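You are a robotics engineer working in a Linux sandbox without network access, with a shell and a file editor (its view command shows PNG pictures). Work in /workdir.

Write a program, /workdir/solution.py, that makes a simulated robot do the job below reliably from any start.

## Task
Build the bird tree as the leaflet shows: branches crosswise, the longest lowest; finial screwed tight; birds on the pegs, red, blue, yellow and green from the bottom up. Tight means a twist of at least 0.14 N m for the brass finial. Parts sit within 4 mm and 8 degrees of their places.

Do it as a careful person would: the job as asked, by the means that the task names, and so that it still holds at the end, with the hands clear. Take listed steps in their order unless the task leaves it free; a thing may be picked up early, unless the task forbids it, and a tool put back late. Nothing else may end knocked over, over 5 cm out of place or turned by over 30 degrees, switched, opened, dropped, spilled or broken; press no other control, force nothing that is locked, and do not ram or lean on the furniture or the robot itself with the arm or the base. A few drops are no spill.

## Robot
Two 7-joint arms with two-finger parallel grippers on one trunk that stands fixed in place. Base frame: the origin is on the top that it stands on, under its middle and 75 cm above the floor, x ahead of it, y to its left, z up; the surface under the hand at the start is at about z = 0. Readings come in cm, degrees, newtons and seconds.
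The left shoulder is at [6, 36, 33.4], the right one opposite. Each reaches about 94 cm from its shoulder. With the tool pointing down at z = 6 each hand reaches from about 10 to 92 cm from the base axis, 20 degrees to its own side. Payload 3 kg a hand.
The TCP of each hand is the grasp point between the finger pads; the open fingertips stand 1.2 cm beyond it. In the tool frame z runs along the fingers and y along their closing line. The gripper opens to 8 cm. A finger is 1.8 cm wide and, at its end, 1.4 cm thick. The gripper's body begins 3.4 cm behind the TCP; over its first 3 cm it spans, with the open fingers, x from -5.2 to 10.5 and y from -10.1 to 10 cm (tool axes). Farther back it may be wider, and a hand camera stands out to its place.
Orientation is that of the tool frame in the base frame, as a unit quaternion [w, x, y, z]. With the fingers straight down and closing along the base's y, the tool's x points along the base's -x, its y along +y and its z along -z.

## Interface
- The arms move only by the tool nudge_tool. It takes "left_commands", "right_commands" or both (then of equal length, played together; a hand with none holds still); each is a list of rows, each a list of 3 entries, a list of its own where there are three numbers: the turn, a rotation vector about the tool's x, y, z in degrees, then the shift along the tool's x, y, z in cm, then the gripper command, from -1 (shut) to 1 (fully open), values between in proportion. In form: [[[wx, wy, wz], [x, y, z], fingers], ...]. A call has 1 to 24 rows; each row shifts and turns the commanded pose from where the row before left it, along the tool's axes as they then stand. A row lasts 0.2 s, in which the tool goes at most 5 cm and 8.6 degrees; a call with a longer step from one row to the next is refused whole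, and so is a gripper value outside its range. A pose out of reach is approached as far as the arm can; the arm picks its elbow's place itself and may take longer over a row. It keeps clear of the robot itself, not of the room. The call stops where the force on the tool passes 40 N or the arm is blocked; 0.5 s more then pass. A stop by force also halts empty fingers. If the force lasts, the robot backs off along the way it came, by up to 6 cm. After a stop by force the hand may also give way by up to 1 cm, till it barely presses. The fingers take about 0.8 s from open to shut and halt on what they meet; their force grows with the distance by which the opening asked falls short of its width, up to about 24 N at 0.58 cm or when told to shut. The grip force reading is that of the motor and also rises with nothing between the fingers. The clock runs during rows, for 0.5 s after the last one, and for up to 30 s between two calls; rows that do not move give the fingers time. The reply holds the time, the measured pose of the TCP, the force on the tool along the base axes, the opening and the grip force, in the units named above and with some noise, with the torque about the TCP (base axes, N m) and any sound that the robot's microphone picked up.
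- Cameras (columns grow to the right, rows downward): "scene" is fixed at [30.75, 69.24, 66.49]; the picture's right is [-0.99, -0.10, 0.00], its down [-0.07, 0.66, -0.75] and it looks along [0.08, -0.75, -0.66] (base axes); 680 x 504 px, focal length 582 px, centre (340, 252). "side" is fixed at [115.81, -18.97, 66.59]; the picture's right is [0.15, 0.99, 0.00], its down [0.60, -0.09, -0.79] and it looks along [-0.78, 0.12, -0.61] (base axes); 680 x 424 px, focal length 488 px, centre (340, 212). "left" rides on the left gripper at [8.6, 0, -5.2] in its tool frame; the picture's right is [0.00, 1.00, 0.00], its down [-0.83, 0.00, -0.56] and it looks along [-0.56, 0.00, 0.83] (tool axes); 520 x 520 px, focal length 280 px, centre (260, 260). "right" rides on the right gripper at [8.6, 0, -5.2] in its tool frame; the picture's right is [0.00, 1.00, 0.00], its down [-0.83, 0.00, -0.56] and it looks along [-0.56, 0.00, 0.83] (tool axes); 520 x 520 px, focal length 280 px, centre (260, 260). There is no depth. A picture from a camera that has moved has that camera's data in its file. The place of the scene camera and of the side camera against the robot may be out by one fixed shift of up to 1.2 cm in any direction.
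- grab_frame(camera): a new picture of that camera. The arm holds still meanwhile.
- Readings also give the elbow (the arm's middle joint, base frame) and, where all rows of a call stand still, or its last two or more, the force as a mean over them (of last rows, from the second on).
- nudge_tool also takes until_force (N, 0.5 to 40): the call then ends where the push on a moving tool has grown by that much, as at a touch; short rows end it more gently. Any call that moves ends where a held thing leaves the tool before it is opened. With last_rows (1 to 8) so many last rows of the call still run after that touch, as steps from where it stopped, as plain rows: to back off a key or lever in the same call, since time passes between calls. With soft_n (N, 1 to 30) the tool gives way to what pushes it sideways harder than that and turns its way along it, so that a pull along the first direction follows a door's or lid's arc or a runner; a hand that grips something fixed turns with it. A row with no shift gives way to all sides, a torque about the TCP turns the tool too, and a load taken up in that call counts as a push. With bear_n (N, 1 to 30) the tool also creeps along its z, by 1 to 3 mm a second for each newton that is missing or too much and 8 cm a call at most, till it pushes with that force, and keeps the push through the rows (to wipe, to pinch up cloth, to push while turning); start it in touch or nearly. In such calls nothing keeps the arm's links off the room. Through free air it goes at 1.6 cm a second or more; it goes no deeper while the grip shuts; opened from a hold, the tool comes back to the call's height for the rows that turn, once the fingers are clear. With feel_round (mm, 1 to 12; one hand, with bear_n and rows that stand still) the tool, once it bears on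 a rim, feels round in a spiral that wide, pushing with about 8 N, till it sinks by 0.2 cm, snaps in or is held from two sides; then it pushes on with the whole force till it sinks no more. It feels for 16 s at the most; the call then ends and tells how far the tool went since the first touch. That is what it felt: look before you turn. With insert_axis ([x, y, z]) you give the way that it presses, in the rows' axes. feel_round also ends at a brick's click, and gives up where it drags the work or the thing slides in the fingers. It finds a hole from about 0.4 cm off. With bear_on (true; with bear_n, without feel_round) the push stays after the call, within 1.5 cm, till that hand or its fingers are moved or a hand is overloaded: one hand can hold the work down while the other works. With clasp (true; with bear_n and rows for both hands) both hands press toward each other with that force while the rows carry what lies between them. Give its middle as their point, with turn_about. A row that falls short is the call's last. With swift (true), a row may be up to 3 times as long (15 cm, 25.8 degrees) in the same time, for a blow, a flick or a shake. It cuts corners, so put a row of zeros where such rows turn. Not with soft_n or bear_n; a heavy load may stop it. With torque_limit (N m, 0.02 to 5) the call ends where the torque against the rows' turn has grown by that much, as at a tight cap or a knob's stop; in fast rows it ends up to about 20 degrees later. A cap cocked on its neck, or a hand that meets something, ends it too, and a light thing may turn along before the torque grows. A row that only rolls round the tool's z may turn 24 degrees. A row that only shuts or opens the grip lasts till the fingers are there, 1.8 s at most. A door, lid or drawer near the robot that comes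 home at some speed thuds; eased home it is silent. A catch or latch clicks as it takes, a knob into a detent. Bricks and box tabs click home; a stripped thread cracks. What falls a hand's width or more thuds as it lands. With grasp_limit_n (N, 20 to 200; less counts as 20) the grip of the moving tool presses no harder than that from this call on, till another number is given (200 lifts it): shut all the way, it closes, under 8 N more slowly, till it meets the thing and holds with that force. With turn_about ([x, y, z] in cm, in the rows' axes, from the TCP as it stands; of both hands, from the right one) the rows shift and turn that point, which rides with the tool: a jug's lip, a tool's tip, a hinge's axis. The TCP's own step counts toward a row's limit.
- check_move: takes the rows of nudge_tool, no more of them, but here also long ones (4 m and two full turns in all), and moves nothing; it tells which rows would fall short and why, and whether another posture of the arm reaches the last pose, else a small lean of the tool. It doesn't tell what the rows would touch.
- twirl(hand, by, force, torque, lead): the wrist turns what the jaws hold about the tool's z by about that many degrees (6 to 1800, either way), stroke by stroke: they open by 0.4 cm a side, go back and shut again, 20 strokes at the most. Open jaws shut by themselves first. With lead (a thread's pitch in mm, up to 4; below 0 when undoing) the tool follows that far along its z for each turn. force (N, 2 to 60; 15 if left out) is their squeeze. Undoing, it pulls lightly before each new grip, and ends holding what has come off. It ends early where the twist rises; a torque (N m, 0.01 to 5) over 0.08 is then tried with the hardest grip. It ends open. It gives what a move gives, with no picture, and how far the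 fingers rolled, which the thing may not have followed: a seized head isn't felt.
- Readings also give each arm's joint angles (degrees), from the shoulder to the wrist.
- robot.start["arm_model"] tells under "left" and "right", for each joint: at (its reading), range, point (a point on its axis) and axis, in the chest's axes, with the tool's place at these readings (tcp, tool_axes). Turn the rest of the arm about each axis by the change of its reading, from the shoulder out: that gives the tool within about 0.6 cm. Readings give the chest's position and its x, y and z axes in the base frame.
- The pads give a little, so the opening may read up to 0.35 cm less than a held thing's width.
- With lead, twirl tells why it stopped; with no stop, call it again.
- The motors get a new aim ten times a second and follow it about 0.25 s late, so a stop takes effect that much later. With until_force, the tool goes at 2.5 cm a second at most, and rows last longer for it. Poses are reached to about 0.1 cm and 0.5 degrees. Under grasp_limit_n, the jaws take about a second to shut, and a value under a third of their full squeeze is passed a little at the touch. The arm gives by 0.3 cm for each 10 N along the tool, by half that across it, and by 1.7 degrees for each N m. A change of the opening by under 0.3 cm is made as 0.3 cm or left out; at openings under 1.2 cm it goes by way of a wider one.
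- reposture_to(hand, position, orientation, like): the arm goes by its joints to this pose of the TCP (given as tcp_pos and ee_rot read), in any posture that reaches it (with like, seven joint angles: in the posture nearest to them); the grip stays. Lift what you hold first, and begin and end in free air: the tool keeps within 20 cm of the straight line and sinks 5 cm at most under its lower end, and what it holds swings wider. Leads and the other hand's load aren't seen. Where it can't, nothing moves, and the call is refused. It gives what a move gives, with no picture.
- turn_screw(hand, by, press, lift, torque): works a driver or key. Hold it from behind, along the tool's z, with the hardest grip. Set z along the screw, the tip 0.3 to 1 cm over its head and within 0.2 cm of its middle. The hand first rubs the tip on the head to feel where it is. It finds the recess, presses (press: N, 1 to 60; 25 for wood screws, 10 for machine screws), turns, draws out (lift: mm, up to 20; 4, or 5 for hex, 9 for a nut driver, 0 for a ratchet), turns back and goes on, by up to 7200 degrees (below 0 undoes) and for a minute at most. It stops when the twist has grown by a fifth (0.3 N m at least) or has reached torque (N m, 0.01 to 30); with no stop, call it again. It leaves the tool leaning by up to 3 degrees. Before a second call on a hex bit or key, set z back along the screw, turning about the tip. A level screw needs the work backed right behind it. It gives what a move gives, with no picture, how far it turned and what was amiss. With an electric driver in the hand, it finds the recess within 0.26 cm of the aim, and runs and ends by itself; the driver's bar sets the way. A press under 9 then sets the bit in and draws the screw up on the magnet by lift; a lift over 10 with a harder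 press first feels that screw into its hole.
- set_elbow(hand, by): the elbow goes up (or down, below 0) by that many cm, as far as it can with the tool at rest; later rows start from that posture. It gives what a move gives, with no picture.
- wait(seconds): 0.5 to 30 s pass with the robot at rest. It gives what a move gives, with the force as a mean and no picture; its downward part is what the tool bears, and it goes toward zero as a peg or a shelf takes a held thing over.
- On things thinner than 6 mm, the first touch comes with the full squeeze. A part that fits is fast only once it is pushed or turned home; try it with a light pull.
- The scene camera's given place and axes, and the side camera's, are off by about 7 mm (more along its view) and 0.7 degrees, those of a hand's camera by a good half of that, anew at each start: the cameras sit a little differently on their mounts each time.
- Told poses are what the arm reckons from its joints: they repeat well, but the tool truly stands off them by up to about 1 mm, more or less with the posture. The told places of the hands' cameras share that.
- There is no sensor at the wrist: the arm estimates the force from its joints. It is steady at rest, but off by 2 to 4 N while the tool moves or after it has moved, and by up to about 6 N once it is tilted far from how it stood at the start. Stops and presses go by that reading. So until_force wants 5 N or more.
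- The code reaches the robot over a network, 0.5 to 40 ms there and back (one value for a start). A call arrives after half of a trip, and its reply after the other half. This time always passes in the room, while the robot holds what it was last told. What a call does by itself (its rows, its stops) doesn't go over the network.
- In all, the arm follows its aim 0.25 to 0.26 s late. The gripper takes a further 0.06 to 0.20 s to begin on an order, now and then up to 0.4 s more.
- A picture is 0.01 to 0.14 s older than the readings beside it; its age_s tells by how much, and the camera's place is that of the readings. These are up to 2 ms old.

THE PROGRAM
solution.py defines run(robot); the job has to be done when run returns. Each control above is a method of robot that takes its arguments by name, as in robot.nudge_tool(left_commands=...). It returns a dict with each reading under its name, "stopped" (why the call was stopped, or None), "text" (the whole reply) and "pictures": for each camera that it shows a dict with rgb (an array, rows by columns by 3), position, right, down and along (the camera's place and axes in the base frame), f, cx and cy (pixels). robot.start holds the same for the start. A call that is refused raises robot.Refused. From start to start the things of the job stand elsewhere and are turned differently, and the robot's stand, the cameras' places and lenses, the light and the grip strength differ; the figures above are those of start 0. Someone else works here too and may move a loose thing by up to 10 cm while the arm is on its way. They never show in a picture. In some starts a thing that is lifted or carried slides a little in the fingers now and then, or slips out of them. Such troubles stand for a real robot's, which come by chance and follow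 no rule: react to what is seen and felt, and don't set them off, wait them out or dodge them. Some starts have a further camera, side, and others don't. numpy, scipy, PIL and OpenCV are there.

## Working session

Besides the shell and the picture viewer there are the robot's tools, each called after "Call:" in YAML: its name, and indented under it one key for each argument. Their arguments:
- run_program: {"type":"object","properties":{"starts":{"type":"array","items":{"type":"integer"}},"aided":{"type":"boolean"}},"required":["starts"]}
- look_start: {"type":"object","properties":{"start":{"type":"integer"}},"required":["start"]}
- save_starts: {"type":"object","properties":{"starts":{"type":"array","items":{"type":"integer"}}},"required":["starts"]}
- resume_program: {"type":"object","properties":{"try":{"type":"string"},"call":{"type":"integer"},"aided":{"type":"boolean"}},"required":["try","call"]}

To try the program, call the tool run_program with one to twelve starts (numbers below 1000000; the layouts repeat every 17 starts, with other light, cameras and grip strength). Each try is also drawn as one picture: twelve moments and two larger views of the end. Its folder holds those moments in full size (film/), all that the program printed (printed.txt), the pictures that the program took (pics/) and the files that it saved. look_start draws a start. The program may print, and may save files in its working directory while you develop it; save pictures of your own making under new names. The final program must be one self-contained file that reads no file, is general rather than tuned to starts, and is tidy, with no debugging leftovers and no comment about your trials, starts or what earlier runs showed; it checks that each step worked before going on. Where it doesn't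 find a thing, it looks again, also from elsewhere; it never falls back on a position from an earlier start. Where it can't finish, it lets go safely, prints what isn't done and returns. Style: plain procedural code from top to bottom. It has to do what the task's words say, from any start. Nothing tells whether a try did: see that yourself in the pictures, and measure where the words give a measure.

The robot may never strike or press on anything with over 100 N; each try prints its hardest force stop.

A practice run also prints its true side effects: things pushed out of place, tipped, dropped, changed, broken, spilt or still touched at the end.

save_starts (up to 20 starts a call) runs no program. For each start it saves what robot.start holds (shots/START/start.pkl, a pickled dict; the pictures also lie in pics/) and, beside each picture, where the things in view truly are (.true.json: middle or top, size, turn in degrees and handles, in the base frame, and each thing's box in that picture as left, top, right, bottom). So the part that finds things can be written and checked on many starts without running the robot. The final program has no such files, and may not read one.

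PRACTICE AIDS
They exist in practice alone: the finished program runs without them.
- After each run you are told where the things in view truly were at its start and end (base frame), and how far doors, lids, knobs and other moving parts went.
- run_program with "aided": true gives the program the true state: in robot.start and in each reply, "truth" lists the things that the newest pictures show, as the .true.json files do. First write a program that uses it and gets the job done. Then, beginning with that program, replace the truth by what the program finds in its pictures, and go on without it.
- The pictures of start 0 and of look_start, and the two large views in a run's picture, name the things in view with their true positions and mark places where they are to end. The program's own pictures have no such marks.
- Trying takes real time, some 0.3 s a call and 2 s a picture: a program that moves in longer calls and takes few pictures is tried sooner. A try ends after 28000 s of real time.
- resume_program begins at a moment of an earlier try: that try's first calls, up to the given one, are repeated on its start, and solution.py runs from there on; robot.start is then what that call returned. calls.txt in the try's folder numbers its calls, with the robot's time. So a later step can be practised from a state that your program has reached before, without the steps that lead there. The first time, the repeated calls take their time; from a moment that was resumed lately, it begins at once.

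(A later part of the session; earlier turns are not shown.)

```bash
cd /workdir && wc -l src/*.py && cat src/i_act.py
```

```text
   112 src/a_base.py
   145 src/b_shapes.py
   369 src/c_arm.py
   111 src/d_see.py
   205 src/e_fit.py
   102 src/f_survey.py
   234 src/g_find.py
   389 src/h_plan.py
   585 src/i_act.py
  2252 total
# ---------------------------------------------------------------- keeping track of the parts

GOOD_MATCH, FAIR_MATCH, POOR_MATCH = 0.68, 0.55, 0.42


def shows(part, pose, view):
    """Whether a picture has a clear sight of a part's middle."""
    middle = centre_of(part.shape, pose)[None]
    seen = apply(inv(eye_of(view)), middle)
    hidden = any(crossing(seen, np.zeros(3), box_planes(box))[1][0] for box in covers_for(part, pose)(view))
    return not hidden and pick_pixels(view.free, project(view, middle))[0]


def lose(part, place):
    part.hand, part.pose, part.built, part.last_place = None, None, False, place


def refit(part, views):
    """Fits a loose part anew to close pictures; it counts as lost if it is not there any more."""
    place, heading = centre_of(part.shape, part.pose), long_axis(part, part.pose)[0]
    fit = settled(part, part.pose, views)
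    for enough, lifted in ((GOOD_MATCH, False), (FAIR_MATCH + 0.05, True)):
        if fit[1] < enough:
            fit = max(fit, fit_at(part, place, heading, views, lifted), key=lambda fit: fit[1])
    part.pose = fit[0]
    if fit[1] < FAIR_MATCH:
        lose(part, place)


def notice_changes(place, views):
    """Fits those loose parts near a place anew that the pictures do not show just where they were."""
    for part in job.parts:
        pose = part.pose
        if pose is not None and not part.built and norm((centre_of(part.shape, pose) - place)[:2]) < 16:
            clear = [view for view in views if shows(part, pose, view)]
            cover = colour_cover(part.shape.pieces[:1], pose[None], clear, part.kind)[0]
            if len(clear) > 1 and cover < 0.7:
                refit(part, clear)
                if part.pose is None and cover > 0.25:
                    part.pose = pose


def search(part):
    """Looks for a lost part: first where it was last, then all over the table, then from in between."""
    around = floor_grid(np.array([-6.0, 6]), np.array([-6.0, 6]), 0).reshape(-1, 3) + part.last_place * (1, 1, 0)
    views = []
    for spots in (list(around), table_spots((-9, 11), (-36, -18, 0, 18, 36)),
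                  table_spots((-20, 1, 18), (-48, -27, -9, 9, 27, 48))):
        views += views_of_table(spots, 28)
        notice_changes(part.last_place, views[:len(around)])
        find_parts(views, FAIR_MATCH, lifts=(0, 1.2))
        if part.pose is not None:
            return
    raise Failure("the %s was not found" % part.name)


def is_held(part):
    return job.now[part.hand + "_width"] > 0.6 * part.width


def check_hold(part):
    if not is_held(part):
        lose(part, tool_pose(part.hand)[:3, 3])
        raise Setback("it slipped out of the fingers")


def fit_held(part, start, views, spread):
    """A held part's pose in the hand, fitted from a guess on, with its match and how swollen it looks."""
    covers = covers_for(part, views[0].tool @ start)
    pivot = shift(*centre_of(part.shape, start) * (part.shape.outline[0] == 0))

    def posed(numbers):
        return pivot @ nudge(numbers[:6] * spread[:6]) @ inv(pivot) @ start

    def swelling(numbers):
        return (part.swelling or 0) + numbers[6] * spread[6]

    def placing(numbers, view):
        return inv(eye_of(view)) @ view.tool @ posed(numbers) @ swell(part.shape, swelling(numbers))

    numbers, quality, _ = fit_edges(part.shape, placing, 7, views, part.kind, covers)
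    return posed(numbers), quality, swelling(numbers)


def fit_in_hand(part, views):
    """Fits a held part to its hand's pictures; it stays near where it was unless it has plainly slid or turned."""
    check_hold(part)
    swelling = 1.0 if part.swelling is None else 0.3
    narrow, wide = (0.07, 0.05, 0.07, 1.2, 1.5, 2, swelling), (0.4, 0.08, 0.4, 3, 8, 5, 0.3)
    pose, quality, swelling = fit_held(part, part.in_hand, views, narrow)
    pivot, down = shift(*centre_of(part.shape, pose) * (part.shape.outline[0] == 0)), -views[0].tool[2, :3] * (1, 0, 1)
    starts = [pose, moved(pose, down), *(pivot @ turn("y", angle) @ inv(pivot) @ pose for angle in (-14, 14))]
    other = max((fit_held(part, start, views, wide) for start in starts), key=lambda fit: fit[1])[0]
    other, better, _ = fit_held(part, other, views, (0.2, 0.05, 0.2, 1.2, 3, 2, 0.3))
    if better > quality + 0.06:
        pose, quality = other, better
    elif part.swelling is None:
        part.swelling = swelling
    if part.kind == "stem":
        pose = pose @ turn("z", (heading_of(pose[1]) + 45) % 90 - 45)  # The flat pads square it up.
    part.in_hand = pose
    return quality


def fit_mate(part, views):
    """Fits the thing that a part is to go on to the pictures of the hand that brings it."""
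    mate = mate_of(part)
    tilt = 3.0 if sum(other.built for other in job.parts if other.kind == part.kind) == 1 else 1.0
    spread = {None: (0.1, 0.1, 0.05, 0, 0, 0.3), "stem": (0.15, 0.15, 0.07, 0.8, 0.8, 2),
              "branch": (0.15, 0.15, 0.12, 0.5, tilt, 2.5)}
    pose, quality = fit_pose(mate.shape, mate.seat, views, spread[mate.kind], mate.kind, covers_for(mate, mate.seat))
    if quality > POOR_MATCH:
        mate.pose = pose
    return quality


# ---------------------------------------------------------------- taking hold and letting go

PAD_GIVE = 0.12


def move(hand, goal, pace=4.0):
    stopped = slide(hand, goal, pace)
    if stopped:
        raise Setback(stopped)


def feel_to(hand, goal, pace, force):
    """Moves toward a pose till something is touched; tells how far short of it that was."""
    stopped = slide(hand, goal, pace, until_force=force)
    if stopped and "left the tool" in stopped:
        raise Setback(stopped)
    return norm(goal[:3, 3] - tool_pose(hand)[:3, 3]) if stopped else 0.0


def withdraw(hand, distance):
    """Takes hand and arm away from what they are close to: upward or backward, or aside if that is much freer."""
    job.moving, tool = hand, job.aim[hand]
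    ways = [up * np.array([0, 0, 1]) - (1 - up) * tool[:3, 2] for up in (1, 0.5, 0)]
    ways += [(job.site @ turn("z", angle))[:3, 0] + (0, 0, rise) for angle in range(0, 360, 45) for rise in (0, 0.5, 2)]
    paths = np.array([[moved(tool, way / norm(way) * distance * k / 6) for k in range(1, 7)] for way in ways])
    cost = np.exp(-4 * room_around(hand, paths.reshape(-1, 4, 4))).reshape(len(ways), -1).sum(1)
    cost[3:] = 2 * cost[3:] + 0.01
    move(hand, paths[cost.argmin(), -1], 1.5)


def make_room(hand):
    if room_around(hand, job.aim[hand][None])[0] < 1.8:
        withdraw(hand, 4)


def views_beside(hand, tool, back):
    """Pictures from either side, some way behind a pose that the tool is to reach."""
    park(HANDS[hand == "left"])
    steps, cloud, boxes = sidesteps(back), carried_cloud(hand), obstacles(hand)
    for side, more in product((0, 1), (1.5, 2.1)):
        wider = list(steps)
        wider[side] = sidesteps(back)[side] * np.array([1, more, 1])
        roomy = not job.due.cramped and least_gap(tool[None] @ shift(*wider[side]), cloud, boxes)[0] > 0.9
        if roomy and np.isfinite(best_postures(hand, tool[None], 0.3, wider)[1][0]):
            steps = wider
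    go_to(hand, tool, steps)
    first = look(hand)
    move(hand, tool @ shift(*steps[1]))
    return [first, look(hand)]


def widest_opening(hand, part, tool, width):
    """How far the jaws can open round a part without touching anything else."""
    more = np.array([0, 0.3, 0.6, 0.9, 1.2])
    room = room_for(hand, part, np.array([tool] * len(more)), width + more, [(0, 0, 0), (0, 0, -2), (0, 0, -4)])
    return width + JAW_ROOM + more[room > 0.7 * min(room[0], 0.4)].max(initial=0)


def pick_up(part):
    """Chooses a grasp, looks at the part from just behind it, takes it and lifts it."""
    hand, grasp = choose_grasp(part, HANDS)
    if hand is None:
        job.failed = []
        lose(part, centre_of(part.shape, part.pose))
        raise Setback("there is no room to take it")
    tool = part.pose @ grasp.taken
    set_opening(hand, widest_opening(hand, part, tool, grasp.width))
    views = views_beside(hand, tool, LOOK_BACK)
    refit(part, views)
    notice_changes(tool[:3, 3], views)
    find_parts(views, GOOD_MATCH)
    if part.pose is None:
        raise Setback("it is not where it was")
    _, grasp = choose_grasp(part, [hand], like=tool)
    if grasp is None:
        raise Setback("it lies otherwise than it did")
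    tool = part.pose @ grasp.taken
    opening = widest_opening(hand, part, tool, grasp.width)
    if abs(opening - job.now[hand + "_width"]) > 0.25:
        set_opening(hand, opening)
    move(hand, tool @ shift(z=1 - LOOK_BACK))
    if feel_to(hand, tool, 0.5, 7) > 0.35:
        raise Setback("the hand met something on its way")
    reached = tool_pose(hand)
    width = set_opening(hand, 0) + PAD_GIVE
    if abs(width - grasp.width) > min(0.35, 0.55 * grasp.width):
        set_opening(hand, opening)
        raise Setback("the jaws closed to %.1f cm instead of %.1f cm" % (width, grasp.width))
    part.hand, part.width, part.in_hand = hand, grasp.width, inv(grasp.held)
    part.swelling, part.misses, part.cramped = None, 0, False
    part.in_hand[[0, 2], 3] += (inv(reached) @ tool)[[0, 2], 3]
    withdraw(hand, 3)
    fit_in_hand(part, [look(hand)])


def let_go(part, back):
    """Opens the jaws and backs off."""
    hand, tool = part.hand, job.aim[part.hand]
    set_opening(hand, widest_opening(hand, part, tool, part.width))
    part.hand, part.pose = None, tool @ part.in_hand
    move(hand, tool @ shift(z=-back), 1.0)


def is_upturned(part):
    """Whether a branch is held from below."""
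    return part.kind == "branch" and part.in_hand[2, 2] > 0.5


def hand_over(part):
    """Passes an upturned branch to the other hand, which takes it from the side of its pegs."""
    giver, taker = part.hand, HANDS[part.hand == "left"]
    giving, end, hold = choose_meeting(part)
    set_opening(taker, 4.5)
    go_to(taker, giving @ part.in_hand @ hold, [(0, 0, -APART), (0, 0, 0)])
    travel(giver, giving, end)
    fit_in_hand(part, [look(giver)])
    taking = giving @ part.in_hand @ hold
    move(taker, taking @ shift(z=-4))
    if feel_to(taker, taking, 0.5, 7) > 0.35 or abs(set_opening(taker, 0) + PAD_GIVE - 1.8) > 0.35:
        set_opening(taker, 4.5)
        move(taker, taking @ shift(z=-APART))
        raise Setback("the other hand did not get hold of it")
    set_opening(giver, 4.5)
    part.hand, part.width, part.in_hand, part.swelling = taker, 1.8, inv(hold), None
    move(giver, giving @ shift(z=-APART), 2)
    park(giver)
    fit_in_hand(part, [look(taker)])


def put_down(part):
    """Puts a held part on a free spot of the board, upright if the grasp allows."""
    hand, (tool, upright) = part.hand, choose_stopover(part)
    if tool is None:
        raise Setback("there is no room to put it down")
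    go_to(hand, tool, [(0, 0, -4)])
    move(hand, tool @ shift(z=-1.5))
    check_hold(part)
    feel_to(hand, tool, 0.25, 5)
    let_go(part, LOOK_BACK)
    if upright:
        part.pose = shift(*part.pose[:2, 3], BOARD_TOP) @ turn("z", heading_of(part.pose[:, 0]))


# ---------------------------------------------------------------- putting a part in its place

THREAD_PITCH, TIGHT_TWIST, LEAST_TURNS, ASKEW = 1.0, 0.2, 4.5, 5.5


def choose_seat(part, like=None):
    """The best seat for a held part and the height above it to let go at, or None. With like, one near that seat."""
    poses, entry = seats(part)
    cost, drop = (values[0] for values in mount_costs(part.hand, part, inv(part.in_hand)[None], np.array([part.width])))
    if like is not None:
        at_hand = can_slide_to(part.hand, raised(poses @ inv(part.in_hand), poses[0], entry))
        cost[~(at_hand & resembles(like, poses, 2))] = np.inf
    return (poses[cost.argmin()], drop[cost.argmin()]) if np.isfinite(cost.min()) else (None, None)


def height_above(part, seat, axis):
    return ((tool_pose(part.hand) @ part.in_hand - seat)[:3, 3]) @ axis[:3, 2]


def has_turned(part, view):
    """Whether a held part has plainly given way in the fingers; only then is its new place noted."""
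    before = part.in_hand
    quality = fit_in_hand(part, [view])
    twist = rotation_between(before, part.in_hand)[:2 if part.kind in ROUND_KINDS else 3]
    slid = norm(centre_of(part.shape, part.in_hand) - centre_of(part.shape, before))
    if quality > 0.45 and (norm(twist) > 9 or slid > 0.55):
        return True
    part.in_hand = before
    return False


def branch_sag(bird, seat, view):
    """How far a lowered bird has pushed its branch down, which it does when it misses the peg."""
    branch = mate_of(bird)
    perch, covers = inv(branch.pose) @ seat, covers_for(branch, branch.pose)
    level = fit_pose(branch.shape, branch.pose, [view], (0.05, 0.05, 0.03, 0.3, 3, 0.7), "branch", covers)
    tipped = branch.pose @ turn("y", np.degrees(PEG_HEIGHT / perch[0, 3]))
    pushed = fit_pose(branch.shape, tipped, [view], (0.05, 0.05, 0.03, 0.3, 0.7, 0.7), "branch", covers)
    pose = pushed[0] if pushed[1] > max(level[1] + 0.06, POOR_MATCH) else level[0]
    return (seat - pose @ perch)[2, 3]


def trial_seats(part, seat):
    """A seat, then ever farther places on a spiral round it.

    For the close-fitting stem the spiral is finer and drawn out along the fingers, and it is also turned a little.
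    A bird gets one trial for each look, since a miss shifts its branch.
    """
    if part.kind == "stem":
        spacing, count, twist = (0.07, 0.036, 0), 36, 1.3
    else:
        spacing, count, twist = (0.09, 0.09, 0), 1 if part.kind in BIRD_COLOURS else 12, 0
    axes = turn("z", heading_of((seat @ inv(part.in_hand))[:, 2]))[:3, :3]
    offsets = [axes @ (turn("z", 137.5 * k)[:3, 0] * spacing) * np.sqrt(k) for k in range(count)]
    return [moved(seat, offset) @ turn("z", twist * ((k + 1) % 3 - 1)) for k, offset in enumerate(offsets)]


def thread_on(part, seat, drop):
    """Lowers a held part onto its mate, and tries again close by when it meets a rim."""
    hand, (poses, entry) = part.hand, seats(part)
    axis = poses[0]
    engaged = entry - {"stem": 0.6, "spacer": 1.3, "branch": 1.3, "finial": -0.1}.get(part.kind, 0.5)
    for trial in trial_seats(part, seat):
        aim = trial @ inv(part.in_hand)
        move(hand, raised(aim, axis, entry + 0.4), 1.0)
        feel_to(hand, raised(aim, axis, max(drop, engaged - 0.5, 0.05)), 0.15, 5)
        if height_above(part, seat, axis) < engaged:
            view = look(hand)
            if has_turned(part, view):
                break
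            if part.kind not in BIRD_COLOURS or branch_sag(part, seat, view) < 0.6 + 0.1 * part.misses:
                if drop < engaged - 0.5:
                    feel_to(hand, raised(aim, axis, drop), 0.3, 8)
                return
        move(hand, raised(aim, axis, entry + 0.4), 1.0)
    move(hand, raised(aim, axis, entry + HOVER), 1.0)
    part.misses += 1
    raise Setback("it would not go on")


def twirl(hand, by, **options):
    """Turns the finial along its thread; tells how far, and why that ended early, if so."""
    reply = call("twirl", hand=hand, by=by, force=20, lead=np.sign(by) * THREAD_PITCH, **options)
    job.aim[hand], job.grip[hand] = tool_pose(hand), job.now[hand + "_width"] / 4 - 1
    return reply.get("fingers rolled", 0), reply["stopped"] or ""


def screw_tight(part):
    """Turns the finial till it is tight after enough turns.

    Where it binds early it is backed off and started again. Jaws that slide off it take it once more, a little deeper.
    """
    hand, tool, turned, slid_off = part.hand, job.aim[part.hand], 0, False
    for _ in range(9):
        rolled, stopped = twirl(hand, 720, torque=TIGHT_TWIST)
        turned += rolled
        if job.now[hand + "_width"] < part.width - 0.4:
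            set_opening(hand, part.width + 1.2)
            if slid_off:
                lose(part, tool[:3, 3])
                raise Setback("it slipped out of the fingers")
            feel_to(hand, tool @ shift(z=0.4), 0.3, 5)
            slid_off = True
        elif "rose to the torque" in stopped and turned > 360 * LEAST_TURNS:
            return
        elif stopped and rolled < 45:
            twirl(hand, -min(turned + 90, 1800))
            turned = 0
    let_go(part, AIM_BACK)
    raise Failure("the finial does not screw down tight")


def pose_on_seat(part, views):
    """The pose in which some pictures show a part on its seat, or None if they do not."""
    fit_mate(part, views)
    seat = mate_of(part).pose @ inv(mate_of(part).seat) @ part.seat
    spread, covers = (0.15, 0.15, 0.25, 2, 2, 0 if part.kind in ROUND_KINDS else 4), covers_for(part, seat)
    pose, quality = fit_pose(part.shape, seat, views, spread, part.kind, covers)
    for twist in (-18, 18, -36, 36) * (part.kind in BIRD_COLOURS):
        other, better = fit_pose(part.shape, seat @ turn("z", twist), views, spread, part.kind, covers)
        if better > quality + 0.05:
            pose, quality = other, better
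    off = norm(centre_of(part.shape, pose) - centre_of(part.shape, seat))
    return pose if quality > POOR_MATCH and off < 0.45 and norm(rotation_between(seat, pose)[:2]) < 8 else None


def find_on_seat(part, hand):
    """Looks at a part's seat from one side after another till it is seen there; gives the pose that it has."""
    part.pose, part.built = part.seat, True
    middle, headings = centre_of(part.shape, part.seat), range(0, 360, 30)
    poses = np.vstack([view_poses(middle, 20, headings, (-60, -45)), view_poses(middle, 27, headings, (-50, -25))])
    extra, views = np.repeat([0.0, 3.0], len(poses) // 2), []
    for hand in [hand] * 4 + [HANDS[hand == "left"]] * 3:
        view = look_from(hand, poses, extra)
        if view is not None:
            views.append(view)
            extra += np.where(norm(rotation_between(view.tool, poses), axis=1) < 40, np.inf, 0)
            pose = pose_on_seat(part, views[-2:]) if len(views) > 1 else None
            if pose is not None:
                return pose
    lose(part, part.seat[:3, 3])
    raise Setback("it is not seen in its place")


def twist_of(pose):
    """How far a bird is turned off the way in which it should look."""
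    return heading_of((inv(job.site) @ pose)[:, 0])


def straighten(bird, pose):
    """Takes hold of a bird on its peg and turns it till it looks ahead."""
    grasps = grasps_of(bird)[grasps_of(bird).cost < SHALLOW]
    peg = norm((seats(bird)[0] - pose)[:, :3, 3], axis=1).argmin()
    cost = np.array([mount_costs(hand, bird, grasps.held, grasps.width)[0][:, peg] + grasps.cost for hand in HANDS])
    if np.isinf(cost.min()):
        raise Setback("there is no room to turn it")
    hand, grasp = HANDS[cost.min(1).argmin()], grasps[cost.min(0).argmin()]
    set_opening(hand, widest_opening(hand, bird, pose @ grasp.held, grasp.width))
    pose = pose_on_seat(bird, views_beside(hand, pose @ grasp.held, AIM_BACK))
    if pose is None:
        raise Setback("it is not seen well enough to turn it")
    if abs(twist_of(pose)) > ASKEW / 2:
        move(hand, pose @ grasp.held @ shift(z=-AIM_BACK))
        if feel_to(hand, pose @ grasp.held, 0.3, 5) > 0.35:
            raise Setback("the hand met something on its way")
        set_opening(hand, 0)
        bird.hand, bird.width, bird.in_hand = hand, grasp.width, inv(grasp.held)
        try:
            move(hand, pose @ turn("z", -twist_of(pose)) @ grasp.held)
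        finally:
            let_go(bird, AIM_BACK)


def confirm(part):
    """Makes sure that a part is in its place; a bird that sits askew on its peg is turned."""
    for tries_left in (2, 1, 0):
        pose = find_on_seat(part, job.moving)
        part.askew = part.kind in BIRD_COLOURS and abs(twist_of(pose)) > ASKEW
        if not part.askew or not tries_left:
            return
        try:
            straighten(part, pose)
        except Setback as trouble:
            print("%s: %s" % (part.name, trouble))
            make_room(job.moving)


def mount(part):
    """Puts a held part in its place; false if it is not held in a way that allows that."""
    hand = part.hand
    seat, drop = choose_seat(part)
    if seat is None or part.misses > 1:
        return False
    poses, entry = seats(part)
    views = views_beside(hand, raised(seat @ inv(part.in_hand), poses[0], entry + HOVER), AIM_BACK)
    fit_in_hand(part, views)
    fit_mate(part, views)
    seat, drop = choose_seat(part, like=seat)
    if seat is None:
        raise Setback("it cannot go on as it is held")
    hover = raised(seat @ inv(part.in_hand), poses[0], entry + HOVER)
    move(hand, hover @ shift(z=-AIM_BACK))
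    move(hand, hover, 1.5)
    try:
        thread_on(part, seat, -0.3 if part.kind == "stem" else drop)
    except Setback:
        if part.hand is None or is_held(part) or part.kind == "finial":
            raise
    if part.kind == "finial":
        screw_tight(part)
    if part.kind in ("stem", *ROUND_KINDS):
        seat = seats(part)[0][0]
    part.seat = mate_of(part).seat @ inv(mate_of(part).pose) @ seat
    try:
        let_go(part, AIM_BACK)
    except Setback:
        part.pose = part.seat
        withdraw(hand, AIM_BACK)
    confirm(part)
    return True


# ---------------------------------------------------------------- the job

def held_part():
    return next((part for part in job.parts if part.hand is not None), None)


def recover(part):
    """After a setback: notes a lost part and takes the hand out of any tight spot."""
    hand = job.moving
    try:
        if held_part() is not None:
            check_hold(held_part())
    except Setback:
        set_opening(hand, 4)
    if part.pose is not None and job.tried:
        job.failed.append(job.tried)
    make_room(hand)


def install(part):
    """Works on a part till it is seen in its place."""
    job.due, job.worked_out, job.failed, troubled = part, {}, [], False
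    for _ in range(22):
        try:
            if troubled:
                recover(part)
            troubled = False
            if held_part() is None:
                if part.pose is None:
                    search(part)
                pick_up(next_to_take(part))
            if is_upturned(held_part()):
                hand_over(held_part())
            elif part.hand is not None and mount(part):
                return
            put_down(held_part())
        except Setback as trouble:
            print("%s: %s" % (part.name, trouble))
            troubled = True
    raise Failure("the %s could not be put on" % part.name)


def prepare():
    views = get_bearings()
    job.parts = kit()
    find_parts(views, 0.5)
    job.unseen = []


def take_awkward_first(part):
    """Of the loose parts that are just like one, lets the one that leans most be the next."""
    alike = [other for other in job.parts if other.kind == part.kind and other.shape is part.shape and not other.built]
    other = max(alike, key=lambda other: -1 if other.pose is None else lean_of(other.pose) // 15)
    part.pose, other.pose = other.pose, part.pose


def look_over():
    """Looks at every bird again; one that has come off no longer counts as built."""
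    for part in job.parts:
        if part.kind in BIRD_COLOURS:
            try:
                confirm(part)
            except Setback as trouble:
                print("%s: %s" % (part.name, trouble))


def build():
    for _ in range(3):
        for part in job.parts:
            if not part.built:
                take_awkward_first(part)
                install(part)
        look_over()
        if all(part.built for part in job.parts):
            return


def clear_away(hand):
    """Sets down what a hand still holds, if need be right below it, and takes the arm to its rest."""
    for part in [part for part in job.parts if part.hand == hand]:
        try:
            put_down(part)
        except Setback:
            slide(hand, shift(z=-job.aim[hand][2, 3]) @ job.aim[hand], 0.5, until_force=5)
            set_opening(hand, part.width + 1.5)
            part.hand, part.pose = None, job.aim[hand] @ part.in_hand
            withdraw(hand, LOOK_BACK)
    park(hand)


def run(robot):
    wake_up(robot)
    try:
        prepare()
        build()
    except (Setback, Failure) as trouble:
        print("Giving up: %s." % trouble)
    for hand in sorted(HANDS, key=lambda hand: hand != job.moving):
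        try:
            clear_away(hand)
        except Setback as trouble:
            print("The %s arm stays where it is: %s." % (hand, trouble))
    missing = [part.name for part in job.parts if not part.built or part.askew] if job.parts else ["the whole tree"]
    print("Not done: %s." % ", ".join(missing) if missing else "The bird tree is built.")
```

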